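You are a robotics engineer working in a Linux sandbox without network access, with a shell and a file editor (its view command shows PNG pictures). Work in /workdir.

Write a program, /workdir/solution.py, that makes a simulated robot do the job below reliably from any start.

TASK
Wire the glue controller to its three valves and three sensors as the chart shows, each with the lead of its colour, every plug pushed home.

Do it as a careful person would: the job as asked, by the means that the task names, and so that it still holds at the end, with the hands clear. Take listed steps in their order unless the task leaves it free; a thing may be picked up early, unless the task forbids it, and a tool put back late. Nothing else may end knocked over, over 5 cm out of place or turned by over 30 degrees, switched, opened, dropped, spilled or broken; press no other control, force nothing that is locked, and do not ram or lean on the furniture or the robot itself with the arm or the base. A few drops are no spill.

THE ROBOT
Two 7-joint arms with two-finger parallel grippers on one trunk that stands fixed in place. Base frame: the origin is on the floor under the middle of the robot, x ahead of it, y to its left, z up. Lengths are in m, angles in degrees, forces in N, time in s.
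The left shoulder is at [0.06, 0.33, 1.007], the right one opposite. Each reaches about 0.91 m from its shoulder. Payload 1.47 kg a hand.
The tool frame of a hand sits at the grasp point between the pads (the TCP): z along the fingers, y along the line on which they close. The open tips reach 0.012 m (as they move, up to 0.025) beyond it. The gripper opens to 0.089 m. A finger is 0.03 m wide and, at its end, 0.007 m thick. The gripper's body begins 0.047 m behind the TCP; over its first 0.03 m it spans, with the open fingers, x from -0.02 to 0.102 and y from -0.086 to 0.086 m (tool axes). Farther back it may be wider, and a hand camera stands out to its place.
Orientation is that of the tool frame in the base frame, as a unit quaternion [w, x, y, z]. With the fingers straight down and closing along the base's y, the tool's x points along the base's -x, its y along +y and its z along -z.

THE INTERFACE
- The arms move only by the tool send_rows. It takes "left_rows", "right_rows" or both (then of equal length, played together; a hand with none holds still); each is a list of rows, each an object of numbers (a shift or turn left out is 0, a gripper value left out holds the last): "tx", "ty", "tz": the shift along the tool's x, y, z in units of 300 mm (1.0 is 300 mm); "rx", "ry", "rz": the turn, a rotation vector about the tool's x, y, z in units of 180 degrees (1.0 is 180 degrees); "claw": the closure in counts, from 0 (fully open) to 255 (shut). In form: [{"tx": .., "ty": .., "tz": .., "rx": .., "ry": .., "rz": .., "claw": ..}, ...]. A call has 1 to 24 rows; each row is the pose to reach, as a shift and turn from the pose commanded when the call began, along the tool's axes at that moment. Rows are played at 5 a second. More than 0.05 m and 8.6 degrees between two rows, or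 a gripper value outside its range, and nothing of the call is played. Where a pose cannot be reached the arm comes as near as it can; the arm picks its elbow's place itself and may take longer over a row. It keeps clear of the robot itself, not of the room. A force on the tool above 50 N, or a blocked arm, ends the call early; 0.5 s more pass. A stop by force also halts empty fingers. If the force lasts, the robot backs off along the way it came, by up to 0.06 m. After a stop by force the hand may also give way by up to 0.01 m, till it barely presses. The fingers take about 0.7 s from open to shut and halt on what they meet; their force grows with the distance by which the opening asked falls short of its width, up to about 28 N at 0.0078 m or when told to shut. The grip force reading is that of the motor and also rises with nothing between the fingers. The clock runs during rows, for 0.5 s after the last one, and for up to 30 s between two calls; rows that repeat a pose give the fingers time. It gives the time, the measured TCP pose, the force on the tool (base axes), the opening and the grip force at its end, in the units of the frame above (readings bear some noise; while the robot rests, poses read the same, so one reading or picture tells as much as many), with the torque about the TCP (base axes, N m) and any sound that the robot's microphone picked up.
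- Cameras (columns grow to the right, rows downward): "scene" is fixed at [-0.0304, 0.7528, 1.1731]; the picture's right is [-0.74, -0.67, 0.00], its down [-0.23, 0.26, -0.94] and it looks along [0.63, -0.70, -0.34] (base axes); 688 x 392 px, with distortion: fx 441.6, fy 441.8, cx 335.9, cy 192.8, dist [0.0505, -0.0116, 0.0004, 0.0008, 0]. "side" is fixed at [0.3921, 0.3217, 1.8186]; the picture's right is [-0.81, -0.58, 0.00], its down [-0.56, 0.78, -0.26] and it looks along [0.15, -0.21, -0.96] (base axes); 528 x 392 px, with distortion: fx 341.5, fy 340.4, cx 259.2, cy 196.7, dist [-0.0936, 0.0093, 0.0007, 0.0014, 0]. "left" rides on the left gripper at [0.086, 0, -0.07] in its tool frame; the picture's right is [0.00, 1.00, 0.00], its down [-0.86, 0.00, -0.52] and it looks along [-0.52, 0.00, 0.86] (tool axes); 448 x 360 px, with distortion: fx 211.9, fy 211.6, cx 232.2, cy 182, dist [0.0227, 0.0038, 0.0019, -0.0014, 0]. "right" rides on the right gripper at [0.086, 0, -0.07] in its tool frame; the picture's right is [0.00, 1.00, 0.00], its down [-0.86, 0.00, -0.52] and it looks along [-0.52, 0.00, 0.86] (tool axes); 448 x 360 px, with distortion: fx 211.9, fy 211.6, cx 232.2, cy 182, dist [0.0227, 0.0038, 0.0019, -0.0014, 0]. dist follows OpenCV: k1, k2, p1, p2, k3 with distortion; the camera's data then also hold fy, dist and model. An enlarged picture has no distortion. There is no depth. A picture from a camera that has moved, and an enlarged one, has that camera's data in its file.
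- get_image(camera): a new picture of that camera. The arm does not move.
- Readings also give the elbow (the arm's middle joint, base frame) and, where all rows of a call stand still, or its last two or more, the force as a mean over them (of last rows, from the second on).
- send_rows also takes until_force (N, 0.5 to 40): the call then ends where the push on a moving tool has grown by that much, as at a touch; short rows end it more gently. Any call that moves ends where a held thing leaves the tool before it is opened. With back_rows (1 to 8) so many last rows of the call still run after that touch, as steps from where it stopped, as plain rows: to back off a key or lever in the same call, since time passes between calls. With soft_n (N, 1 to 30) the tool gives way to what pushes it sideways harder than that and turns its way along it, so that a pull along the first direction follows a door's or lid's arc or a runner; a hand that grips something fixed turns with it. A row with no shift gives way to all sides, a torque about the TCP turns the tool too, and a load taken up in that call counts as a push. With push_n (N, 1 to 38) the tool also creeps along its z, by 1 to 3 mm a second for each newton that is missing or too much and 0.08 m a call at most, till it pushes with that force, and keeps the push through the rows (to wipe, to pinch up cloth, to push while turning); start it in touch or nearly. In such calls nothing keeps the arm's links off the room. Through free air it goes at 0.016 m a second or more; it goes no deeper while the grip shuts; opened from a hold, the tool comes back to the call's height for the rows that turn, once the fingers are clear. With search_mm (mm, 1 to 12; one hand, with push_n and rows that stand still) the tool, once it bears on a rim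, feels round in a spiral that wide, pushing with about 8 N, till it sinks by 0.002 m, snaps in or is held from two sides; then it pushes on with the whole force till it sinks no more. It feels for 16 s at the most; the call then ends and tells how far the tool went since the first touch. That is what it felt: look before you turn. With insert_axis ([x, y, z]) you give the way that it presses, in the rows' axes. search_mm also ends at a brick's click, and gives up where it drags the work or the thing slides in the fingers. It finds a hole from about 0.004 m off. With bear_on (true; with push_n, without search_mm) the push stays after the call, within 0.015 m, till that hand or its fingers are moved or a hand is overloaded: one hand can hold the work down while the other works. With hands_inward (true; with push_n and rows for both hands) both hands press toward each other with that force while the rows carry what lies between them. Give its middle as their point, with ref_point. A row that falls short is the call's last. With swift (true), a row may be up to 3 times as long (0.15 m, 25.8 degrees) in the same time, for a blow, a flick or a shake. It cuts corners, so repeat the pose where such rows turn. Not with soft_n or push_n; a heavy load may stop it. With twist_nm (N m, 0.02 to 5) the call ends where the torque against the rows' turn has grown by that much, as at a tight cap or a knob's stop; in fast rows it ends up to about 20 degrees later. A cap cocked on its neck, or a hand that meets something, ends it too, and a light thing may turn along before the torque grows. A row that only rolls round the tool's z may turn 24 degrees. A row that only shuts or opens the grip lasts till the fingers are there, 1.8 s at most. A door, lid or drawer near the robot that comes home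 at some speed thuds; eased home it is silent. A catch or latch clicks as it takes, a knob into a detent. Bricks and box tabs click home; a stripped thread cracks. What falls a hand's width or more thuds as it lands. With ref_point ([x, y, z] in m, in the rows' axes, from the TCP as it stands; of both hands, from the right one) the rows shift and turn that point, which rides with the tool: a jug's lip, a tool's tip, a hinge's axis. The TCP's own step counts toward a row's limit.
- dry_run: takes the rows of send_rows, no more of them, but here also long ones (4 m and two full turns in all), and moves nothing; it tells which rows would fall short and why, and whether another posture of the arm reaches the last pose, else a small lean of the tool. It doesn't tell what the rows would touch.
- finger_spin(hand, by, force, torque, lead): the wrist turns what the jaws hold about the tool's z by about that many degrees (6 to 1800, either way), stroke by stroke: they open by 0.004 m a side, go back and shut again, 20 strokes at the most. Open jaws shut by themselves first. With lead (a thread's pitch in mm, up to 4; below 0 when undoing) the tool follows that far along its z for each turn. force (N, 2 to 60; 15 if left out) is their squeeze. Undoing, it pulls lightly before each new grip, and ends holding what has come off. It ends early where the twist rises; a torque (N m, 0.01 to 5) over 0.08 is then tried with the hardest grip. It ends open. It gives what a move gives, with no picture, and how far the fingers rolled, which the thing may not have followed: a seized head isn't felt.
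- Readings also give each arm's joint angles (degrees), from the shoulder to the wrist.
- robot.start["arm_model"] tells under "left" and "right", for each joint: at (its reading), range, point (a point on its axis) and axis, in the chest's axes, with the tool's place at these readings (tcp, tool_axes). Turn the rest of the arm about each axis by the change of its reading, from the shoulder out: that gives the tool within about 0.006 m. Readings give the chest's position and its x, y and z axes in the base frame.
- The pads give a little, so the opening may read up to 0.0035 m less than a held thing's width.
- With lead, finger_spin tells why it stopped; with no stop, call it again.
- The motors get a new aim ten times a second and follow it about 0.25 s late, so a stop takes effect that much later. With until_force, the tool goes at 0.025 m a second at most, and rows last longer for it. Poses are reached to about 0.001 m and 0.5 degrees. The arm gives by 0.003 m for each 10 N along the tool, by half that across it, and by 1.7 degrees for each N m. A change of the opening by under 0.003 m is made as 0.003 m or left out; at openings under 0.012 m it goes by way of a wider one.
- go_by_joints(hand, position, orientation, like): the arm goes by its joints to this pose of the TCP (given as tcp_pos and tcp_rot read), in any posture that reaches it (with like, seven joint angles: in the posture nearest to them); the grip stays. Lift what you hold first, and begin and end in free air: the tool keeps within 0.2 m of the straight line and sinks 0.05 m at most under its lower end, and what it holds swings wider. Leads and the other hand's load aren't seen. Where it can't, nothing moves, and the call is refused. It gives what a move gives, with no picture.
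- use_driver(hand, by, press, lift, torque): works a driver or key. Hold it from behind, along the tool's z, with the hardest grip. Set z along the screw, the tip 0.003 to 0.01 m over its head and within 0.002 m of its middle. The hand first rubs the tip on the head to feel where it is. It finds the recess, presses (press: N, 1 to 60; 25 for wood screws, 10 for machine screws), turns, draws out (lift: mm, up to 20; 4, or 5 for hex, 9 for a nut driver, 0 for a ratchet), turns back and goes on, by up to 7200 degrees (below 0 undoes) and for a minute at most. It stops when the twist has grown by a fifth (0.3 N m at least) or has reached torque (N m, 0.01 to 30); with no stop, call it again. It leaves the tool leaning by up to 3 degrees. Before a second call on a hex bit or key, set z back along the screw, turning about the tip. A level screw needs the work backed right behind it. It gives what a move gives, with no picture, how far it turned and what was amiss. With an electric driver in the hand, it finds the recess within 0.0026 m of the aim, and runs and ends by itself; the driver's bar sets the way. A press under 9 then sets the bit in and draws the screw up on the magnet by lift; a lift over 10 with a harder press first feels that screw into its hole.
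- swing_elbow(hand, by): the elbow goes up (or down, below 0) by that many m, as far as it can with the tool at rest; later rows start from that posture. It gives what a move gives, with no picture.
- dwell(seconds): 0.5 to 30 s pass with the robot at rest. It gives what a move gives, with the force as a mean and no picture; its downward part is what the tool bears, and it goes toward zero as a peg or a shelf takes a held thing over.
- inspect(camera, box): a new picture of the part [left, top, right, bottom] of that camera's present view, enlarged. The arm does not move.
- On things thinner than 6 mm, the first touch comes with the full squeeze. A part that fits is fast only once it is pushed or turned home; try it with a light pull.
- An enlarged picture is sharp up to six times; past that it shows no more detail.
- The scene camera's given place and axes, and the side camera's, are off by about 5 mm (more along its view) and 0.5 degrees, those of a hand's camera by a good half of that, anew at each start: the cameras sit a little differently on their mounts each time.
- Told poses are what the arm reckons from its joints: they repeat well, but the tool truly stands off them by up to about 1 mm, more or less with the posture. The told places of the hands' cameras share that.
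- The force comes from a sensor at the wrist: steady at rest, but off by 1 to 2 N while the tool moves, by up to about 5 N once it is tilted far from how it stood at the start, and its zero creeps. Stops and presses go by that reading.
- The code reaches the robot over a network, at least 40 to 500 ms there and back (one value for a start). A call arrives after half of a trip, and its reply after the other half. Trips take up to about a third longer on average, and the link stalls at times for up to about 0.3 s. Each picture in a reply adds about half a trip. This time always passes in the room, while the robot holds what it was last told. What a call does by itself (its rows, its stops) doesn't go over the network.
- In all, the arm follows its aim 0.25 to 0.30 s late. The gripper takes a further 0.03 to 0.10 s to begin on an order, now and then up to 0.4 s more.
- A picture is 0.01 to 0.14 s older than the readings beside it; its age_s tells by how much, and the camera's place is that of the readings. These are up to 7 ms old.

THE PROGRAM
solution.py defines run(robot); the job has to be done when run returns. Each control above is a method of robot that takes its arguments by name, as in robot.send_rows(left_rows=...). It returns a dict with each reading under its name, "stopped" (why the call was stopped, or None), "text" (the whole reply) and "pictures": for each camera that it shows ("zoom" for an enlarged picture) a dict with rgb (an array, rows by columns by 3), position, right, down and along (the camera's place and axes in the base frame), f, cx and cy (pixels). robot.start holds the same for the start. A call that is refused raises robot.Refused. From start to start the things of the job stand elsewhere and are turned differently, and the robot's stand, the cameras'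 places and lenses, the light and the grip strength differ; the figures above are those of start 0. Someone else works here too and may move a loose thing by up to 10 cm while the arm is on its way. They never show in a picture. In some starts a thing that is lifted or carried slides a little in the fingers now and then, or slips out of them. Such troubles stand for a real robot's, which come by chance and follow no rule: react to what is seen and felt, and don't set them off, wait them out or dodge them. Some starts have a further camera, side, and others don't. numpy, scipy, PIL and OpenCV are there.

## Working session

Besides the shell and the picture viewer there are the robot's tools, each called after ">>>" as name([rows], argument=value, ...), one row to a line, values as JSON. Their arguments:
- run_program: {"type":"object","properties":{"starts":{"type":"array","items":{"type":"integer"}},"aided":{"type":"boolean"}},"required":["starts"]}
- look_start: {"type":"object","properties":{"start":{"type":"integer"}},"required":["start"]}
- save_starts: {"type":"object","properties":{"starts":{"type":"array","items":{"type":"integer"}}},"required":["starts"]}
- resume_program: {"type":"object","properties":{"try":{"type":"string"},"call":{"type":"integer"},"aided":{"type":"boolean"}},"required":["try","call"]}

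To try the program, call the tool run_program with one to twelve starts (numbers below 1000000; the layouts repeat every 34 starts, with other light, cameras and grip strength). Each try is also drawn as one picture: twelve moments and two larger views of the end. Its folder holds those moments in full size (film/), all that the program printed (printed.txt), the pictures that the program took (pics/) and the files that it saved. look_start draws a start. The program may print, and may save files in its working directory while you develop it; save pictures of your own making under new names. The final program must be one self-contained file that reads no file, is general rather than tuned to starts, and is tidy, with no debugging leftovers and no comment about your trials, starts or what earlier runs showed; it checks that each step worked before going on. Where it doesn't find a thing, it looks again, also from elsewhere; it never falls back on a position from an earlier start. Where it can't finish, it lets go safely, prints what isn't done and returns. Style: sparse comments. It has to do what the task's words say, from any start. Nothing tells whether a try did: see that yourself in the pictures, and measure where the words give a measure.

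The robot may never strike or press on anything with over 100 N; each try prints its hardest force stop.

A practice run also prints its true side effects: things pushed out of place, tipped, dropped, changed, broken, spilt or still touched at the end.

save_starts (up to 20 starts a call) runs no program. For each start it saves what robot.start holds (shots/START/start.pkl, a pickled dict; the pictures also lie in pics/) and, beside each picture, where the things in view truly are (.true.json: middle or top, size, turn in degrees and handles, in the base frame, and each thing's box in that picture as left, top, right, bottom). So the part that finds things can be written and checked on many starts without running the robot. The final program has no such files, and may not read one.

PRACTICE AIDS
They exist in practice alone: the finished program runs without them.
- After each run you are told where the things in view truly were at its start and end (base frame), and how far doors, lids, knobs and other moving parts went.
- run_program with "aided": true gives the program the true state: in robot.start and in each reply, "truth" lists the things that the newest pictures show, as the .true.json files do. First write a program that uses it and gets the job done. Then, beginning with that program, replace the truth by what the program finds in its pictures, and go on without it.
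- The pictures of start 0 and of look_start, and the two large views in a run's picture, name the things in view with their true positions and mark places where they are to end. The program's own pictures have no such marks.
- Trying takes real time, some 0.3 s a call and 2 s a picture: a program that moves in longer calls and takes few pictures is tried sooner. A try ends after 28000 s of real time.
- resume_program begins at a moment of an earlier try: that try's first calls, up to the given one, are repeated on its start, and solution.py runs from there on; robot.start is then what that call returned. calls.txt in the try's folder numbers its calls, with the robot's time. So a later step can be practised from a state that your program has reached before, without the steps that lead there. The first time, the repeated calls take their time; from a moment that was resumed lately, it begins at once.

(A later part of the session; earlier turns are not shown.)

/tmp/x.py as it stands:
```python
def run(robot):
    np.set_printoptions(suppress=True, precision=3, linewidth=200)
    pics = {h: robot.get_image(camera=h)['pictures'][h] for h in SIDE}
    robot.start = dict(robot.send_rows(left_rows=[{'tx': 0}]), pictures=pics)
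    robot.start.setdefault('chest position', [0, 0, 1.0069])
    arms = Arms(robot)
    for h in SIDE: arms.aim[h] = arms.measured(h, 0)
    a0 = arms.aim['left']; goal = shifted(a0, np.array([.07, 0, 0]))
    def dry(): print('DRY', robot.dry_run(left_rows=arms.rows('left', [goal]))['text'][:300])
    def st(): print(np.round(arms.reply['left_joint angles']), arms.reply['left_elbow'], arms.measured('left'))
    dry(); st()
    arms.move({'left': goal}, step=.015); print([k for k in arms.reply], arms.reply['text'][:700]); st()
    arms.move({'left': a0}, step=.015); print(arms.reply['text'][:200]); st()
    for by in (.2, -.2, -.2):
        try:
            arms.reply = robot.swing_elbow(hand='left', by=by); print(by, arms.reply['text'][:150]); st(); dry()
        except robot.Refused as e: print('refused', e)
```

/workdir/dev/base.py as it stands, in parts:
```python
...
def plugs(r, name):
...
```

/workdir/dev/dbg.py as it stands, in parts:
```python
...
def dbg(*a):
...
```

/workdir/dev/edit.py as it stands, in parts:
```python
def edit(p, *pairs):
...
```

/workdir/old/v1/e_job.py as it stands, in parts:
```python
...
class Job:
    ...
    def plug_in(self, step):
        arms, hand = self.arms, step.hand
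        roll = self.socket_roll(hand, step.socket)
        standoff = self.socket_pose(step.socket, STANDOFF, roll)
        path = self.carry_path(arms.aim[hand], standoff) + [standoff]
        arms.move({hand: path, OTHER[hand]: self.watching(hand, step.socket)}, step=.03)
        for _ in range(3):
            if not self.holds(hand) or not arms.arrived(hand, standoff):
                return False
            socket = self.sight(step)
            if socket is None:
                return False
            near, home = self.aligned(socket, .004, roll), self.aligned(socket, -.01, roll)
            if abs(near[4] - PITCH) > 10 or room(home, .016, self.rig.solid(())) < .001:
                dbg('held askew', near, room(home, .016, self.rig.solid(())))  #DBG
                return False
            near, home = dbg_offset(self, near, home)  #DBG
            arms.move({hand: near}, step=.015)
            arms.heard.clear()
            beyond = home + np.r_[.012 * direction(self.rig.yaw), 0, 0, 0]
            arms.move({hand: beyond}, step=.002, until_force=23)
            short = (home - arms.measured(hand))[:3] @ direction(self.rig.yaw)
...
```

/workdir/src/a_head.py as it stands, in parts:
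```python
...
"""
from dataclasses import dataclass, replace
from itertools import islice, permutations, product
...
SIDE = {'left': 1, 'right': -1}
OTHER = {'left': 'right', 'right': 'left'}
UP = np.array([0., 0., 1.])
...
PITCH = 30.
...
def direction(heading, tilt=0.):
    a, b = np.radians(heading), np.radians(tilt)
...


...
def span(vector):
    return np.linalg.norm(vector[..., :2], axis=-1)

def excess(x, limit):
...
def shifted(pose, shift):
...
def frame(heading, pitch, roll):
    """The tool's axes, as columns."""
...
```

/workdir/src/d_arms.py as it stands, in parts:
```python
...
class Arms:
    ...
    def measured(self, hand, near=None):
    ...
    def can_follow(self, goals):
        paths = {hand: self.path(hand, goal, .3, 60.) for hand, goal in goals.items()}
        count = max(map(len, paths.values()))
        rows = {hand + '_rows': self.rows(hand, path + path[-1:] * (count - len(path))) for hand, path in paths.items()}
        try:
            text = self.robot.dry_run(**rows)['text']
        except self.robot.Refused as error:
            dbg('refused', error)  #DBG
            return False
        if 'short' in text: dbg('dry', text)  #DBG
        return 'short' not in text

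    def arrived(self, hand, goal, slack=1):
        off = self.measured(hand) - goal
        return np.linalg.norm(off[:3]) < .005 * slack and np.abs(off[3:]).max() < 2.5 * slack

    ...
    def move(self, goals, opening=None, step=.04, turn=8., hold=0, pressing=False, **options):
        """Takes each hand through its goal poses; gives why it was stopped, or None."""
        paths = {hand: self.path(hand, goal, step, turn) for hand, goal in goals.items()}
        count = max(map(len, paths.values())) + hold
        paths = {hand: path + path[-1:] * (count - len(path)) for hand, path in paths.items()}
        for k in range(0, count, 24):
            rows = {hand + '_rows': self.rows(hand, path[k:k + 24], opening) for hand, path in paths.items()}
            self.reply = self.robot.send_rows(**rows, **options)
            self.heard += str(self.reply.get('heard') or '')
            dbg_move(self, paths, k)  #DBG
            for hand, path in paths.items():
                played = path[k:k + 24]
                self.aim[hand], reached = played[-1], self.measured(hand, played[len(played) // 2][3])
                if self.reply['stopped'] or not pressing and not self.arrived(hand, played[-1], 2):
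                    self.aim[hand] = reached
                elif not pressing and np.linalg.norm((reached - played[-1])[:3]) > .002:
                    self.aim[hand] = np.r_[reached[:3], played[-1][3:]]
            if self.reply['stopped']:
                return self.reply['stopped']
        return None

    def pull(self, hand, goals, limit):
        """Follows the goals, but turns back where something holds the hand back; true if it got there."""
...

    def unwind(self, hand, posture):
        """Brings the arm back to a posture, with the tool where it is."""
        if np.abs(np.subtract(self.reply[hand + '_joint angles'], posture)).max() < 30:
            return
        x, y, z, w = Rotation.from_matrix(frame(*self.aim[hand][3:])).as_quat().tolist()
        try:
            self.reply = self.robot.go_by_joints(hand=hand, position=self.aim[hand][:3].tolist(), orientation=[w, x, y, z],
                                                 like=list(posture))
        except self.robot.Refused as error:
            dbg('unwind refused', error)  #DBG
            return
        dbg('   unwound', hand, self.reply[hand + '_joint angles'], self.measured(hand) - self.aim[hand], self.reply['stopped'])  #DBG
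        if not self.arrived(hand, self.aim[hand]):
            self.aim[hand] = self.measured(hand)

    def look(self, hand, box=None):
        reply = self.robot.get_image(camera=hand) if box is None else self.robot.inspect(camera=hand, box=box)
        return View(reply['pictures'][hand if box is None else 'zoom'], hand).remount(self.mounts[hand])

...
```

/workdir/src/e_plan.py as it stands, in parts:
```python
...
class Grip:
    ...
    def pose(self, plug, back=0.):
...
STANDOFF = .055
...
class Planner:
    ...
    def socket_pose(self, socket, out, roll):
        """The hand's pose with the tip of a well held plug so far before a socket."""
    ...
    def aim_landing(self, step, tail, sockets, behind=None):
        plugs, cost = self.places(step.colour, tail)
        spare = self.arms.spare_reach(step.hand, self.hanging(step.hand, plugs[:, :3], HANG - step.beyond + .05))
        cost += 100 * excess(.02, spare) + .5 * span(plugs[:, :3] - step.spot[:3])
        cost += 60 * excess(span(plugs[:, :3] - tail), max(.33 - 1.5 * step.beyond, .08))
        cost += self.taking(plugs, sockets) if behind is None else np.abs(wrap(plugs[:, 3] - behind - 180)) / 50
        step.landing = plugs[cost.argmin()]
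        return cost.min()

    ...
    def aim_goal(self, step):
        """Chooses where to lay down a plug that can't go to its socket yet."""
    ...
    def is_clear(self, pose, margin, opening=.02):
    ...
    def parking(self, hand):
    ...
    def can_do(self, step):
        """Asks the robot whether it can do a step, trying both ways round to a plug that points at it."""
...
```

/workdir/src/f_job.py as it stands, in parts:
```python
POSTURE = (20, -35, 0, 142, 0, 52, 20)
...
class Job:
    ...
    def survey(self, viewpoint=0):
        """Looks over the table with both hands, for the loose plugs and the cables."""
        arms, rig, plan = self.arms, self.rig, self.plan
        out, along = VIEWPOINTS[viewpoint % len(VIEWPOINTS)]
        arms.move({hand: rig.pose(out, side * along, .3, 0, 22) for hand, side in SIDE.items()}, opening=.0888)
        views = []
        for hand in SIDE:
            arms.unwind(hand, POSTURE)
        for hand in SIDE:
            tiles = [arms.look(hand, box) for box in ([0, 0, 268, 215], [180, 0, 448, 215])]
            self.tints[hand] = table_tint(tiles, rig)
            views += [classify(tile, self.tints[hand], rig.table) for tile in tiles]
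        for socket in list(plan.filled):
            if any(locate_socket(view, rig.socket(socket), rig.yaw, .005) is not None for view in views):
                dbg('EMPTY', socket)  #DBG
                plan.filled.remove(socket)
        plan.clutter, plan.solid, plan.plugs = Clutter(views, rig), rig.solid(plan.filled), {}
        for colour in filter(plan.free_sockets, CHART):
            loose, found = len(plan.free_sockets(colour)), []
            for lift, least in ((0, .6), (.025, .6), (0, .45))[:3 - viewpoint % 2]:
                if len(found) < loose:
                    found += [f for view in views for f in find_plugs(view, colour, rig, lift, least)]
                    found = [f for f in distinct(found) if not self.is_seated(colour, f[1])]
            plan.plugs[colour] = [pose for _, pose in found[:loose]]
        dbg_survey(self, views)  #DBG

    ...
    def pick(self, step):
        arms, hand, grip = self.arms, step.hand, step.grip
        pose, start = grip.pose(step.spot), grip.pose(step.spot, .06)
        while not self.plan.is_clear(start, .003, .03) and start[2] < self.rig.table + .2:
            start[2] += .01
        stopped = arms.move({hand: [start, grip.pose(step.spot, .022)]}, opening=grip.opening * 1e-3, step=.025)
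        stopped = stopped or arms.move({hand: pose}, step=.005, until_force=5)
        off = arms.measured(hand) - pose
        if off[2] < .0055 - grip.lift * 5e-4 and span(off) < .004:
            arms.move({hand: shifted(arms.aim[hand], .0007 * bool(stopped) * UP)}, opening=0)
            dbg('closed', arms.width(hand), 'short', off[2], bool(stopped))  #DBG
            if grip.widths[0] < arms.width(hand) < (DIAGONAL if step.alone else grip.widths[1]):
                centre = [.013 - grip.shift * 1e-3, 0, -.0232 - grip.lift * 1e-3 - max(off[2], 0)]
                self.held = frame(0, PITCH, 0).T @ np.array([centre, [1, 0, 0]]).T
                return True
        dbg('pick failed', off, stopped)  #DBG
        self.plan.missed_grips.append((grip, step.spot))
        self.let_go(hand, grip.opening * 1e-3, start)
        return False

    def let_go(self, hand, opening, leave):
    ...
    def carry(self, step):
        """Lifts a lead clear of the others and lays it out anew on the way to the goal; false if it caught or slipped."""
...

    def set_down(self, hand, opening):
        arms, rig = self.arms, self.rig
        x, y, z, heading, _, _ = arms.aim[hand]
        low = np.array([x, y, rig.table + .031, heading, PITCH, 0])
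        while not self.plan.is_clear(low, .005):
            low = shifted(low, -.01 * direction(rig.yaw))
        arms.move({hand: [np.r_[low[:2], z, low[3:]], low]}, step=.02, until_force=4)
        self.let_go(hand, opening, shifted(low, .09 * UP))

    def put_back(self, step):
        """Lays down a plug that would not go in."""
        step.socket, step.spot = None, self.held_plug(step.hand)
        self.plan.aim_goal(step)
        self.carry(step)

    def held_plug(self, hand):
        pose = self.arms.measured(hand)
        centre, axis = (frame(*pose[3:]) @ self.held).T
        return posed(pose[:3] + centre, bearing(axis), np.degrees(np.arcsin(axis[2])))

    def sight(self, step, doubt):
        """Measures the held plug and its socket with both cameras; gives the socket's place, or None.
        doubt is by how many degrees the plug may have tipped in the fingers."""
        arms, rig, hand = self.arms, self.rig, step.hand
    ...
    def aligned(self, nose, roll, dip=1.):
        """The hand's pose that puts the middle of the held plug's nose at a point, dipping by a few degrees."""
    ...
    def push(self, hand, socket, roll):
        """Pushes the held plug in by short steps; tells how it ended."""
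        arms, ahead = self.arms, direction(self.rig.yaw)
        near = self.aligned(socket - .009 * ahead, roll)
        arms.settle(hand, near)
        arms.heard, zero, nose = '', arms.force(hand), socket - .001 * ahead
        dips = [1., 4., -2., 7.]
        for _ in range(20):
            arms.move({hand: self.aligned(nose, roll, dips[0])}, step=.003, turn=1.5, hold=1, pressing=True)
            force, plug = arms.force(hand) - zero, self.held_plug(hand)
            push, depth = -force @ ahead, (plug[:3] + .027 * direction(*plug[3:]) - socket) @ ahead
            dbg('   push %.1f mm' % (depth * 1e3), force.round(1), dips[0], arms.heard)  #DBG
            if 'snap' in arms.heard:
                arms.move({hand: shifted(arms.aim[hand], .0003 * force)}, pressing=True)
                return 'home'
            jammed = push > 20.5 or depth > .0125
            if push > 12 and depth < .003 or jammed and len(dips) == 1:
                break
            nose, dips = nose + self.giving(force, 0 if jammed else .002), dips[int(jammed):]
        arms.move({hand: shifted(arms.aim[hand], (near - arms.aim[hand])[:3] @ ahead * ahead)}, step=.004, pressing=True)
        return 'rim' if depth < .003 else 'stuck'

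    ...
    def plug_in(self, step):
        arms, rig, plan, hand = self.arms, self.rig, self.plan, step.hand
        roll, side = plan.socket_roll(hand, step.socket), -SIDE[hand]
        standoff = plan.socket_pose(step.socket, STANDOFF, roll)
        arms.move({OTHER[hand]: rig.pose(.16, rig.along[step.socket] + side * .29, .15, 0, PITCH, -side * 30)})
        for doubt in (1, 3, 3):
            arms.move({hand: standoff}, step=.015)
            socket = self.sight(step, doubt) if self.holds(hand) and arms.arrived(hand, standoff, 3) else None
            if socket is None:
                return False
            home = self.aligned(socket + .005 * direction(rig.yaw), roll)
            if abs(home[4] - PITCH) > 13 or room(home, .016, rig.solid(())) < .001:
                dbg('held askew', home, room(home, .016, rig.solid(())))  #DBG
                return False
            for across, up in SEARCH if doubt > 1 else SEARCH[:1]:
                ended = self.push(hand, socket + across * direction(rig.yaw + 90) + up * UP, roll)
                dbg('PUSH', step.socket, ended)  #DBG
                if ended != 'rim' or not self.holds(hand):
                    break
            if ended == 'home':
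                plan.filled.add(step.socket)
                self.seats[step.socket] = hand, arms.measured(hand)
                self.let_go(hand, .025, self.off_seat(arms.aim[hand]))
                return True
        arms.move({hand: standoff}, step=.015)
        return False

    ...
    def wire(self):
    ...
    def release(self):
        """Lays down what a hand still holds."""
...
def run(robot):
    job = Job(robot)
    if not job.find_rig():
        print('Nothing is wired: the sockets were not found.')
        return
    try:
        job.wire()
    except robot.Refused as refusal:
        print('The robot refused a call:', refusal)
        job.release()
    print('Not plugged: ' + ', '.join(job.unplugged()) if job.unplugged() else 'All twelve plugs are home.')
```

```bash
cd /workdir; cat > /tmp/errs.py <<'EOF'
import re, glob, sys
for f in sorted(glob.glob('runs/0[12]*_start*/log.txt')):
    if f<'runs/017' or 'start13' in f: continue
    for line in open(f):
        m = re.match(r'\[(\d+) \d+\]    mv (\w) \[(.*?)\] err \[(.*?)\].*w [\d.]+ \[(.*?)\](.*)', line)
        if not m: continue
        e=[float(x) for x in m[4].split(',')]
        if (sum(x*x for x in e[:3])**.5>10 or max(map(abs,e[3:]))>5) and 'force' not in m[6] and 'held' not in m[6] and 'touch' not in m[6]: print(f[5:-8], line[:250].strip())
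EOF
python3 /tmp/errs.py | head -40; grep -h "mv" runs/02*/log.txt | sed 's/.*\] \([a-z].*\)/\1/' | grep -v '^mv\|^err\|^\[' | sed 's/[0-9.]\+/N/g' | cut -c1-100 | sort | uniq -c | sort -rn | head -20
```

```text
017_start0 [1 6]    mv l [0.44, 0.22, 1.0, 0.0, 45.0, 0.0] err [-0.1, -0.3, -0.5, -359.6, 0.0, -0.0] F [0.4, 0.5, -0.6] w 0.0888 [0, -43, 22, 166, -4, 12, 26]
017_start1 [1 6]    mv l [0.44, 0.22, 1.0, 0.0, 45.0, 0.0] err [-0.2, 0.3, 0.2, -359.8, -0.2, -0.1] F [0.7, -1.5, -0.8] w 0.0887 [-10, -47, 37, 165, 27, 14, 4]
017_start1 [122 209]    mv l [0.557, 0.035, 0.819, -0.127, 28.952, 0.0] err [-9.5, -2.5, -2.0, -0.3, -1.1, 0.1] F [-15.2, 1.0, 1.3] w 0.0152 [27, 22, 5, 122, -54, 20, 80]
017_start1 [187 316]    mv r [0.558, 0.071, 0.818, -0.127, 29.342, 0.0] err [-9.6, 2.9, -2.4, 0.3, -0.9, -0.2] F [-15.8, -1.5, 1.3] w 0.0152 [48, 32, -6, 106, -39, 26, 76]
017_start2 [1 6]    mv l [0.44, 0.22, 1.0, 0.0, 45.0, 0.0] err [0.1, 0.2, 0.1, -359.7, 0.0, -0.1] F [0.1, 0.0, -0.1] w 0.0887 [-4, -44, 29, 166, 11, 13, 15]
017_start2 [1 6]    mv r [0.44, -0.28, 1.0, 0.0, 45.0, 0.0] err [-0.1, -0.1, 0.0, 359.8, 0.2, 0.1] F [-0.1, 0.9, 1.9] w 0.0887 [-4, -46, 18, 169, 14, 12, 2]
017_start3 [1 6]    mv l [0.44, 0.22, 1.0, 0.0, 45.0, 0.0] err [0.5, 0.5, 0.1, -360.1, 0.0, 0.1] F [-1.3, -0.4, 1.3] w 0.0888 [0, -43, 21, 166, -4, 12, 25]
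018_start0 [1 6]    mv l [0.44, 0.22, 1.0, 0.0, 45.0, 0.0] err [-0.1, -0.3, -0.5, -359.6, 0.0, -0.0] F [0.4, 0.5, -0.6] w 0.0888 [0, -43, 22, 166, -4, 12, 26]
018_start0 [370 495]    mv l [0.657, 0.175, 0.823, -0.069, 28.872, 0.0] err [-9.4, -1.3, -3.8, -0.1, -1.2, 0.2] F [-19.4, 1.5, 1.9] w 0.0151 [4, 27, 9, 117, -45, 13, 54]
018_start0 [371 496]    mv l [0.658, 0.176, 0.824, -0.069, 28.872, 0.0] err [-10.7, -1.7, -4.7, -0.4, -1.5, 0.1] F [-21.3, 0.4, 1.8] w 0.0151 [4, 27, 9, 117, -45, 13, 53]
018_start0 [372 497]    mv l [0.66, 0.176, 0.827, -0.069, 25.872, 0.0] err [-10.4, -2.1, -5.6, -0.1, -1.5, 0.2] F [-20.9, 0.4, 0.7] w 0.0151 [1, 27, 14, 115, -39, 18, 47]
018_start0 [556 701]    mv r [0.676, -0.087, 0.791, 130.646, 30.0, 0.0] err [4.6, -0.7, 21.7, -2.1, -0.6, -2.0] F [-20.7, -8.1, 31.4] w 0.0032 [18, 63, -13, 47, 38, 85, -127]
018_start4 [1 6]    mv l [0.44, 0.22, 1.0, 0.0, 45.0, 0.0] err [0.2, 0.5, -0.3, -360.0, -0.1, -0.1] F [0.5, 0.4, 0.7] w 0.0887 [-2, -44, 25, 166, 4, 12, 20]
018_start4 [1 6]    mv r [0.44, -0.28, 1.0, 0.0, 45.0, 0.0] err [-0.2, -0.6, -0.6, 359.9, -0.1, 0.4] F [-0.3, 1.4, -0.9] w 0.0887 [-8, -47, 24, 168, 28, 13, -9]
018_start4 [357 590]    mv r [0.461, 0.14, 0.851, -90.0, 30.0, 0.0] err [-1.1, -1.4, -11.8, -0.2, -0.3, 0.3] F [0.2, 0.4, -0.6] w 0.0116 [66, 78, -54, 22, 31, 110, 135]
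018_start5 [1 6]    mv l [0.44, 0.22, 1.0, 0.0, 45.0, 0.0] err [-0.1, -0.5, -0.3, -359.9, -0.1, -0.0] F [0.7, 0.8, 0.1] w 0.0888 [3, -42, 17, 166, -14, 13, 32]
018_start5 [1 6]    mv r [0.44, -0.28, 1.0, 0.0, 45.0, 0.0] err [-0.1, 0.1, -0.3, 359.8, 0.0, 0.2] F [0.3, 1.4, -0.4] w 0.0888 [-5, -46, 19, 169, 18, 12, -1]
018_start5 [118 188]    mv r [0.557, -0.045, 0.818, 0.037, 28.755, 0.0] err [-9.4, 2.2, -3.0, 0.7, -1.1, -0.1] F [-16.2, 0.2, 1.5] w 0.0152 [15, 23, 17, 122, -61, 22, 83]
018_start5 [119 190]    mv r [0.559, -0.045, 0.819, 0.037, 28.755, 0.0] err [-10.9, 2.5, -3.6, 0.6, -1.2, -0.2] F [-18.9, -0.4, 2.5] w 0.0152 [14, 23, 17, 122, -60, 22, 82]
018_start5 [120 191]    mv r [0.561, -0.045, 0.82, 0.037, 28.755, 0.0] err [-8.8, 3.1, -4.7, 0.8, -1.3, 0.0] F [-14.6, 1.6, -0.6] w 0.0152 [14, 23, 17, 121, -60, 22, 82]  snap
018_start5 [448 701]    mv r [0.612, -0.012, 0.851, 120.578, 30.0, 0.0] err [-0.2, 8.8, 33.4, 0.6, 1.0, -1.1] F [-8.0, 0.0, 45.4] w 0.0164 [-18, 63, 66, 74, -25, 70, -84]
018_start5 [449 705]    mv r [0.337, -0.24, 1.04, 0.037, 22.0, 0.0] err [-1.4, -2.6, -26.9, -0.5, -0.4, -1.3] F [1.2, 1.1, -1.2] w 0.0888 [-133, 59, 164, 157, -30, 67, 46]
018_start6 [1 6]    mv l [0.44, 0.22, 1.0, 0.0, 45.0, 0.0] err [-0.2, 0.9, -0.2, -360.0, -0.2, -0.3] F [0.3, 0.7, 2.0] w 0.0888 [2, -43, 19, 166, -8, 13, 28]
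018_start6 [1 6]    mv r [0.44, -0.28, 1.0, 0.0, 45.0, 0.0] err [0.1, 0.2, -0.6, 359.9, 0.0, 0.0] F [-0.3, 0.0, 0.1] w 0.0888 [1, -46, 10, 169, -2, 11, 12]
018_start6 [226 368]    mv r [0.66, -0.241, 0.819, 0.186, 29.114, 0.0] err [-9.7, 1.1, -3.5, 0.2, -1.3, 0.0] F [-19.8, -0.1, 3.2] w 0.0152 [-7, 26, 13, 120, -47, 10, 48]
018_start7 [1 6]    mv l [0.44, 0.22, 1.0, 0.0, 45.0, 0.0] err [-0.6, -0.1, -0.3, -359.9, -0.2, 0.2] F [0.0, 0.2, 0.2] w 0.0889 [-5, -45, 30, 166, 14, 13, 13]
018_start7 [168 295]    mv l [0.658, -0.097, 0.821, 0.017, 28.091, 0.0] err [-9.1, -3.9, -2.0, -0.1, -0.9, 0.0] F [-15.7, 3.0, 2.3] w 0.0152 [59, 51, -26, 80, 3, 32, 43]
018_start8 [1 6]    mv l [0.44, 0.22, 1.0, 0.0, 45.0, 0.0] err [-0.1, 1.1, 0.2, -360.0, 0.0, -0.1] F [1.1, 0.6, -1.0] w 0.0887 [0, -43, 22, 166, -2, 12, 24]
018_start9 [1 6]    mv l [0.44, 0.22, 1.0, 0.0, 45.0, 0.0] err [0.2, 0.3, -0.4, -359.8, 0.0, 0.2] F [0.0, -4.6, 0.0] w 0.0888 [-5, -45, 30, 166, 12, 13, 14]
018_start9 [1 6]    mv r [0.44, -0.28, 1.0, 0.0, 45.0, 0.0] err [0.2, -0.2, 0.0, 359.9, 0.0, 0.1] F [0.0, 0.2, 0.1] w 0.0888 [-5, -46, 20, 169, 19, 12, -2]
018_start9 [119 202]    mv l [0.607, 0.0, 0.818, -0.041, 29.118, 0.0] err [-9.4, -2.3, -2.9, -0.3, -0.9, 0.2] F [-14.7, -1.4, 2.3] w 0.0152 [38, 31, -5, 109, -39, 20, 68]
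018_start9 [290 488]    mv r [0.612, -0.046, 0.82, -0.041, 26.323, 0.0] err [-10.4, 2.2, -2.6, 0.4, -1.4, -0.2] F [-18.3, -1.2, 3.1] w 0.0152 [24, 28, 5, 112, -39, 22, 62]
018_start9 [291 490]    mv r [0.614, -0.046, 0.821, -0.041, 26.323, 0.0] err [-11.8, 2.8, -3.2, 0.4, -1.7, -0.3] F [-21.9, -1.8, 3.3] w 0.0152 [24, 28, 5, 112, -39, 22, 61]
018_start9 [292 491]    mv r [0.615, -0.047, 0.824, -0.041, 23.323, 0.0] err [-11.8, 3.5, -4.5, 0.4, -1.5, -0.2] F [-19.8, -0.5, 1.4] w 0.0152 [22, 29, 8, 110, -34, 26, 56]
018_start9 [293 492]    mv r [0.616, -0.047, 0.824, -0.041, 23.323, 0.0] err [-13.0, 3.8, -4.9, 0.4, -1.6, -0.2] F [-22.2, -0.6, 2.2] w 0.0152 [21, 29, 8, 110, -34, 26, 56]
018_start9 [294 494]    mv r [0.614, -0.047, 0.822, -0.041, 29.323, 0.0] err [-9.0, 4.0, -5.8, 0.6, -1.3, -0.2] F [-13.2, 1.4, -2.8] w 0.0152 [28, 28, 0, 114, -45, 18, 68]  snap
018_start9 [381 632]    mv r [0.577, -0.038, 0.79, 134.175, 30.0, 0.0] err [-5.2, 9.6, 15.4, 1.7, -3.8, -4.0] F [-24.3, -0.2, 25.5] w 0.0037 [10, 41, 15, 89, 18, 60, -125]
020_start0 [1 6]    mv l [0.44, 0.22, 1.0, 0.0, 45.0, 0.0] err [-0.1, -0.3, -0.5, -359.6, 0.0, -0.0] F [0.4, 0.5, -0.6] w 0.0888 [0, -43, 22, 166, -4, 12, 26]
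020_start0 [163 330]    mv l [0.657, 0.093, 0.818, -0.059, 30.213, 0.0] err [-9.6, -2.8, -3.2, -0.0, -1.0, 0.1] F [-17.7, 2.0, 2.4] w 0.0151 [-3, 35, 28, 108, -66, 26, 75]
020_start0 [164 331]    mv l [0.659, 0.094, 0.819, -0.059, 30.213, 0.0] err [-11.3, -3.2, -3.8, -0.1, -1.3, 0.2] F [-20.0, 2.0, 1.8] w 0.0151 [-3, 35, 28, 108, -66, 26, 74]
   1048 w N [-N, N, N, N, -N, N, N]  
    855 w N [N, N, N, N, -N, N, N]  
    784 w N [N, N, -N, N, -N, N, N]  
    670 w N [N, -N, -N, N, -N, N, -N]  
    488 w N [N, -N, -N, N, -N, N, N]  
    298 w N [N, N, -N, N, N, N, -N]  
    245 w N [N, N, -N, N, N, N, N]  
    142 w N [-N, -N, N, N, -N, N, N]  
    137 w N [N, -N, N, N, -N, N, N]  
    124 w N [-N, N, N, N, N, N, -N]  
    122 w N [-N, -N, -N, N, -N, N, -N]  
    106 w N [N, -N, -N, N, N, N, -N]  
    101 w N [-N, -N, N, N, N, N, N]  
     95 w N [-N, -N, N, N, N, N, -N]  
     84 w N [N, N, N, N, N, N, -N]  
     75 w N [-N, N, N, N, N, -N, -N]  
     68 w N [N, N, N, N, N, -N, -N]  
     67 w N [N, -N, -N, N, N, -N, -N]  
     66 w N [N, N, -N, N, -N, -N, N]  
     61 w N [-N, N, N, N, -N, -N, N]  Traceback (most recent call last):
  File "/tmp/errs.py", line 8, in <module>
    if (sum(x*x for x in e[:3])**.5>10 or max(map(abs,e[3:]))>5) and 'force' not in m[6] and 'held' not in m[6] and 'touch' not in m[6]: print(f[5:-8], line[:250].strip())
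                                                                                                                                         ~~~~~^^^^^^^^^^^^^^^^^^^^^^^^^^^^^
BrokenPipeError: [Errno 32] Broken pipe
```

```bash
cd /workdir; ls runs/022_start13; cat runs/022_start13/printed.txt | head -40 | cut -c1-700; cat dev/edit.py
```

```text
calls.txt
film
film.png
log.txt
pics
printed.txt
solution.py
DRY left hand would fall short: row 1 (row 1: the arm is stretched; short by 0.04 m and 0.0 degrees; another posture of the arm reaches the last pose)
[  39.   60.   16.   55.  134.  -52. -110.] [0.266, 0.1412, 1.1099] [ 0.586 -0.052  0.815  0.17  30.129  0.191]
['stopped', 'text', 'clock', 'left_tcp_pos', 'left_tcp_rot', 'left_force', 'left_torque', 'left_grip_width', 'left_gripper_force', 'left_joint angles', 'left_elbow', 'left hand out of reach, approached as far as the arm can', 'right_tcp_pos', 'right_tcp_rot', 'right_force', 'right_torque', 'right_grip_width', 'right_gripper_force', 'right_joint angles', 'right_elbow', "left joints allow a turn about the tool's z of", 'chest position', 'chest axes', 'pictures'] clock: 502.1
left_tcp_pos: [0.618, -0.0516, 0.8152]
left_tcp_rot: [0.0, 0.966, -0.001, 0.26]
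left_force: [0.4, -0.6, -0.7]
left_torque: [0.1, -0.02, 0.02]
left_grip_width: 0.015
left_gripper_force: 27.9
left_joint angles: [38.7, 75.6, 24.2, 25.7, 131.0, -62.5, -122.8]
left_elbow: [0.2772, 0.1279, 1.0341]
left hand out of reach, approached as far as the arm can: row 3 (row 3: the arm is stretched; short by 0.011 m and 0.0 degrees)
right_tcp_pos: [0.5227, -0.3417, 0.8906]
right_tcp_rot: [-0.249, 0.934, -0.067, 0.247]
right_force: [-0.1, 0.1, 0.0]
right_torque: [0.01, 0.02, -0.02]
right_grip_width: 0.0287
right_gripper_force: 0.0
right_joint angles: [70.8, -29.6, -80.4, 149.4, 20.8, 11.3, -26.4
[  39.   76.   24.   26.  131.  -62. -123.] [0.2772, 0.1279, 1.0341] [ 0.618 -0.052  0.815 -0.111 30.128  0.03 ]
clock: 503.4
left_tcp_pos: [0.5866, -0.0521, 0.816]
left_tcp_rot: [-0.001, 0.965, 0.004, 0.26]
left_force: [0.8, -0.6, -0.9]
left_torque: [0.1, 0.0, 0.02]
left_grip_width: 0.015
left_gripper_force: 27
[  39.   60.   18.   56.  132.  -53. -108.] [0.2669, 0.1429, 1.1101] [ 0.587 -0.052  0.816  0.473 30.158 -0.009]
0.2 clock: 504.4
left_tcp_pos: [0.5864, -0.0523, 0.8154]
left_tcp_rot: [-0.001, 0.965, 0.004, 0.26]
left_force: [1.1, -0.2, -0.9]
left_torque: [0.04, 0.05
[  39.   60.   18.   56.  132.  -52. -108.] [0.2669, 0.1429, 1.1101] [ 0.586 -0.052  0.815  0.473 30.158 -0.009]
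DRY left hand would fall short: row 1 (row 1: the arm is stretched; short by 0.04 m and 0.0 degrees; another posture of the arm reaches the last pose)
-0.2 clock: 506.9
left_tcp_pos: [0.5864, -0.0521, 0.8158]
left_tcp_rot: [-0.001, 0.966, 0.002, 0.258]
left_force: [1.1, -0.4, -0.2]
left_torque: [0.07, 0.1
def edit(p, *pairs):
    p='/workdir/src/'+p; s=open(p).read()
    for a,b in pairs:
        if isinstance(a,tuple):
            i=s.index(a[0]); j=s.index(a[1],i); s=s[:i]+b+s[j:]
        else:
            assert s.count(a)==1,(p,a,s.count(a)); s=s.replace(a,b)
    open(p,'w').write(s)
```

```bash
cd /workdir; mkdir -p old/v4; cp src/* old/v4/; cat > /tmp/e.py <<'EOF'
import sys; sys.path.insert(0,'dev')
from edit import edit
edit('d_arms.py',
(("            for hand, path in paths.items():\n                played", "        return None\n\n    def pull"),
'''            stopped = self.reply['stopped'] or 'out of reach' in self.reply['text']
            for hand, path in paths.items():
                played = path[k:k + 24]
                self.aim[hand], reached = played[-1], self.measured(hand, played[len(played) // 2][3])
                stopped = stopped or not self.arrived(hand, played[-1], 4 if pressing else 2)
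                if stopped:
                    self.aim[hand] = reached
                elif not pressing and np.linalg.norm((reached - played[-1])[:3]) > .002:
                    self.aim[hand] = np.r_[reached[:3], played[-1][3:]]
            if stopped:
                return True
'''),
("        return None\n\n    def pull", "        return False\n\n    def pull"),
('"""Takes each hand through its goal poses; gives why it was stopped, or None."""', '"""Takes each hand through its goal poses; true if it was stopped or fell short."""'),
(("    def unwind(self", "    def look(self"),
'''    def unwind(self, hand, goal, posture):
        """Brings the arm back to a posture, with the tool at a goal in free air."""
        if not self.arrived(hand, goal):
            self.move({hand: np.r_[goal[:3], self.aim[hand][3:]]})
        wound = np.abs(np.subtract(self.reply[hand + '_joint angles'], posture)).max() > 30
        if wound and np.linalg.norm((self.aim[hand] - goal)[:3]) < .1:
            x, y, z, w = Rotation.from_matrix(frame(*goal[3:])).as_quat().tolist()
            with suppress(self.robot.Refused):
                self.reply = self.robot.go_by_joints(hand=hand, position=goal[:3].tolist(), orientation=[w, x, y, z],
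                                                     like=list(posture))
                self.aim[hand] = goal if self.arrived(hand, goal, near=goal[3]) else self.measured(hand, goal[3])
            dbg('   unwound', hand, self.reply[hand + '_joint angles'], self.measured(hand) - self.aim[hand], self.reply['stopped'])  #DBG
        if not self.arrived(hand, goal):
            self.move({hand: goal})

'''),
('''    def arrived(self, hand, goal, slack=1):
        off = self.measured(hand) - goal''', '''    def arrived(self, hand, goal, slack=1, near=None):
        off = self.measured(hand, near) - goal'''),
('''        except self.robot.Refused as error:
            dbg('refused', error)  #DBG
''', '''        except self.robot.Refused:
            dbg('dry run refused')  #DBG
'''),
)
edit('a_head.py', ("from dataclasses", "from contextlib import suppress\nfrom dataclasses"))
edit('f_job.py',
('''        arms.move({hand: rig.pose(out, side * along, .3, 0, 22) for hand, side in SIDE.items()}, opening=.0888)
        views = []
        for hand in SIDE:
            arms.unwind(hand, POSTURE)
''', '''        lookouts, views = {hand: rig.pose(out, side * along, .3, 0, 22) for hand, side in SIDE.items()}, []
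        arms.move(lookouts, opening=.0888)
        for hand in SIDE:
            arms.unwind(hand, lookouts[hand], POSTURE)
'''),
(("    def set_down(self", "    def held_plug"),
'''    def set_down(self, hand, opening):
        """Lowers what a hand holds to the table, nearer to the shoulder if need be, and lets go."""
        arms, rig = self.arms, self.rig
        here, easy = arms.aim[hand], rig.pose(.2, .3 * SIDE[hand], 0)
        for share in (0, .15, .4, .8):
            x, y, _, heading, _, _ = here + share * (easy - here)
            low = np.array([x, y, rig.table + .031, heading, PITCH, 0])
            while not self.plan.is_clear(low, .005):
                low = shifted(low, -.01 * direction(rig.yaw))
            arms.move({hand: [np.r_[low[:2], arms.aim[hand][2], low[3:]], low]}, step=.02, until_force=4)
            if arms.aim[hand][2] < rig.table + .08:
                break
        self.let_go(hand, opening, shifted(low, .09 * UP))

    def put_back(self, step):
        """Finds a good place for a plug that would not go in."""
        self.arms.move({OTHER[step.hand]: self.plan.parking(OTHER[step.hand])})
        step.socket, step.spot = None, self.held_plug(step.hand)
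        self.plan.aim_goal(step)
        if self.plan.can_do(step):
            self.carry(step)

'''),
('''        standoff = plan.socket_pose(step.socket, STANDOFF, roll)
''', '''        standoff = plan.socket_pose(step.socket, STANDOFF, roll)
        if not arms.can_follow({hand: plan.socket_pose(step.socket, -.015, roll)}):
            return False
'''),
('''            arms.move({hand: self.aligned(nose, roll, dips[0])}, step=.003, turn=1.5, hold=1, pressing=True)
''', '''            stopped = arms.move({hand: self.aligned(nose, roll, dips[0])}, step=.003, turn=1.5, hold=1, pressing=True)
'''),
("            if push > 12 and depth < .003 or jammed and len(dips) == 1:", "            if stopped or push > 12 and depth < .003 or jammed and len(dips) == 1:"),
("        return 'rim' if depth < .003 else 'stuck'", "        return 'rim' if depth < .003 and not stopped else 'stuck'"),
("            arms.move({hand: shifted(arms.aim[hand], .0007 * bool(stopped) * UP)}, opening=0)", "            arms.move({hand: shifted(arms.aim[hand], .0007 * stopped * UP)}, opening=0)"),
)
edit('e_plan.py',
('''        cost += 100 * excess(.02, spare) + .5 * span(plugs[:, :3] - step.spot[:3])
''', '''        cost += 100 * excess(.02, spare) + .5 * span(plugs[:, :3] - step.spot[:3])
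        cost += 8 * excess(span(plugs[:, :3] - self.arms.shoulders[step.hand]), .7)
'''))
EOF
python3 /tmp/e.py; sed -n 60,125p src/d_arms.py
```

```text
        for pose in poses:
            turn = Rotation.from_matrix(axes.T @ frame(*pose[3:])).as_rotvec(degrees=True)
            values = np.r_[axes.T @ (pose[:3] - start[:3]) / .3, turn / 180]
            rows.append(dict(zip(('tx', 'ty', 'tz', 'rx', 'ry', 'rz'), values.tolist())))
            if opening is not None:
                rows[-1]['claw'] = int(np.clip(round(255 * (1 - opening / .0888)), 0, 255))
        return rows

    def path(self, hand, goals, step, turn):
        return between(np.vstack([self.aim[hand], goals]), step, turn)

    def move(self, goals, opening=None, step=.04, turn=8., hold=0, pressing=False, **options):
        """Takes each hand through its goal poses; true if it was stopped or fell short."""
        paths = {hand: self.path(hand, goal, step, turn) for hand, goal in goals.items()}
        count = max(map(len, paths.values())) + hold
        paths = {hand: path + path[-1:] * (count - len(path)) for hand, path in paths.items()}
        for k in range(0, count, 24):
            rows = {hand + '_rows': self.rows(hand, path[k:k + 24], opening) for hand, path in paths.items()}
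            self.reply = self.robot.send_rows(**rows, **options)
            self.heard += str(self.reply.get('heard') or '')
            dbg_move(self, paths, k)  #DBG
            stopped = self.reply['stopped'] or 'out of reach' in self.reply['text']
            for hand, path in paths.items():
                played = path[k:k + 24]
                self.aim[hand], reached = played[-1], self.measured(hand, played[len(played) // 2][3])
                stopped = stopped or not self.arrived(hand, played[-1], 4 if pressing else 2)
                if stopped:
                    self.aim[hand] = reached
                elif not pressing and np.linalg.norm((reached - played[-1])[:3]) > .002:
                    self.aim[hand] = np.r_[reached[:3], played[-1][3:]]
            if stopped:
                return True
        return False

    def pull(self, hand, goals, limit):
        """Follows the goals, but turns back where something holds the hand back; true if it got there."""
        zero, last = self.force(hand), self.aim[hand]
        path, done = [last] + self.path(hand, goals, .03, 7.), 0
        while self.move({hand: path[min(done + 1, len(path) - 1):]}, until_force=limit):
            if self.width(hand) < .002:
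                return False
            here = self.aim[hand]
            done += np.linalg.norm((path[done:] - here) * np.repeat([1, .002], 3), axis=1).argmin()
            dbg('   tug', (self.force(hand) - zero).round(1), (here - last)[:3].round(3), done, len(path))  #DBG
            if np.linalg.norm(self.force(hand) - zero) > .8 * limit or np.linalg.norm((here - last)[:3]) < .015:
                self.move({hand: [here] + path[1:done][::-1]})
                return False
            last = here
        return True

    def glide(self, hand, goal):
        """A move that starts and ends softly, so that a hanging lead does not swing."""
        start, count = self.aim[hand], len(self.path(hand, goal, .018, 3.8))
        t = np.linspace(0, 2 * np.pi, max(count, 19) + 1)[1:, None]
        return self.move({hand: start + (goal - start) * (t - np.sin(t)) / (2 * np.pi)})

    def settle(self, hand, goal):
        self.move({hand: goal}, step=.015)
        self.aim[hand] = np.r_[self.measured(hand)[:3], self.aim[hand][3:]]

    def unwind(self, hand, goal, posture):
        """Brings the arm back to a posture, with the tool at a goal in free air."""
        if not self.arrived(hand, goal):
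            self.move({hand: np.r_[goal[:3], self.aim[hand][3:]]})
        wound = np.abs(np.subtract(self.reply[hand + '_joint angles'], posture)).max() > 30
        if wound and np.linalg.norm((self.aim[hand] - goal)[:3]) < .1:
```

```bash
cd /workdir; cat > /tmp/e.py <<'EOF'
import sys; sys.path.insert(0,'dev')
from edit import edit
edit('d_arms.py',
('''                self.aim[hand] = goal if self.arrived(hand, goal, near=goal[3]) else self.measured(hand, goal[3])
''','''                self.aim[hand] = goal
'''),
('''        if not self.arrived(hand, goal):
            self.move({hand: goal})
''','''        if not self.arrived(hand, goal):
            self.aim[hand] = self.measured(hand)
            self.move({hand: goal})
'''),
('''    def arrived(self, hand, goal, slack=1, near=None):
        off = self.measured(hand, near) - goal''','''    def arrived(self, hand, goal, slack=1):
        off = self.measured(hand) - goal'''))
edit('f_job.py',
('''    try:
        job.wire()
    except robot.Refused as refusal:
        print('The robot refused a call:', refusal)
        job.release()
''','''    for _ in range(3):
        try:
            job.wire()
            break
        except robot.Refused as refusal:
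            print('The robot refused a call:', refusal)
            job.release()
'''))
EOF
python3 /tmp/e.py; echo 'LIMIT = 3' > /tmp/x.py; python3 dev/resume.py runs/021_start13/240_map.pkl /tmp/x.py; sed -i '/cost += 8 \* excess(span(plugs\[:, :3\] - self.arms.shoulders/d' solution.py; python3 -m py_compile solution.py
```

```text
(no output)
```

>>> resume_program(try="runs/021_start13", call=240, aided=true)

```text
start 13: the program ran to its end; ended at 601 s after 86 calls; force stops 0; side effects: none; picture: runs/023_start13/film.png
truly, at the start (base frame, m): red lead middle [0.551, -0.374, 0.744]; red plug middle [0.575, -0.25, 0.748], turned -132.0 degrees; red plug middle [0.622, -0.269, 0.748], turned -156.0 degrees; yellow lead middle [0.429, 0.276, 0.743]; yellow plug middle [0.448, 0.151, 0.748], turned -81.0 degrees; yellow plug middle [0.494, 0.168, 0.748], turned -82.0 degrees; blue lead middle [0.647, -0.029, 0.743]; blue plug middle [0.584, 0.068, 0.748], turned -59.0 degrees; blue plug middle [0.623, 0.099, 0.748], turned -48.0 degrees; white lead middle [0.485, -0.366, 0.744]; white plug middle [0.473, -0.239, 0.748], turned -17.0 degrees; white plug middle [0.522, -0.246, 0.748], turned -118.0 degrees; green lead middle [0.592, 0.346, 0.743]; green plug middle [0.584, 0.22, 0.748], turned -77.0 degrees; green plug middle [0.633, 0.227, 0.748], turned -81.0 degrees; black lead middle [0.432, 0.095, 0.743]
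truly, at the end (base frame, m): red lead middle [0.574, 0.207, 0.775]; red plug middle [0.665, 0.075, 0.792], turned -36.0 degrees; red plug middle [0.664, 0.34, 0.792], turned 161.0 degrees; yellow lead middle [0.429, 0.276, 0.743]; yellow plug middle [0.448, 0.151, 0.748], turned -78.0 degrees; yellow plug middle [0.494, 0.168, 0.748], turned -88.0 degrees; blue lead middle [0.56, 0.094, 0.77]; blue plug middle [0.665, 0.18, 0.793], turned -90.0 degrees; blue plug middle [0.664, -0.009, 0.793], turned -160.0 degrees; white lead middle [0.55, -0.166, 0.776]; white plug middle [0.665, -0.24, 0.792], turned -90.0 degrees; white plug middle [0.664, -0.093, 0.792], turned -90.0 degrees; green lead middle [0.544, -0.15, 0.76]; green plug middle [0.665, -0.051, 0.793], turned 90.0 degrees; green plug middle [0.638, -0.281, 0.748], turned -34.0 degrees; black lead middle [0.432, 0.095, 0.743]
Traceback (most recent call last):
  File "solution.py", line 1351, in run
    try: _run(Spy(robot))
         ~~~~^^^^^^^^^^^^
  File "solution.py", line 1268, in run
    job.wire()
    ~~~~~~~~^^
  File "solution.py", line 1246, in wire
    done = step and self.do(step)
                    ~~~~~~~^^^^^^
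  File "solution.py", line 1214, in do
    dbg_step(self, step)  #DBG
    ~~~~~~~~^^^^^^^^^^^^
  File "solution.py", line 1312, in dbg_step
    if STATE['steps'] > LIMIT: raise SystemError('step limit')
                               ^^^^^^^^^^^^^^^^^^^^^^^^^^^^^^^
SystemError: step limit
```

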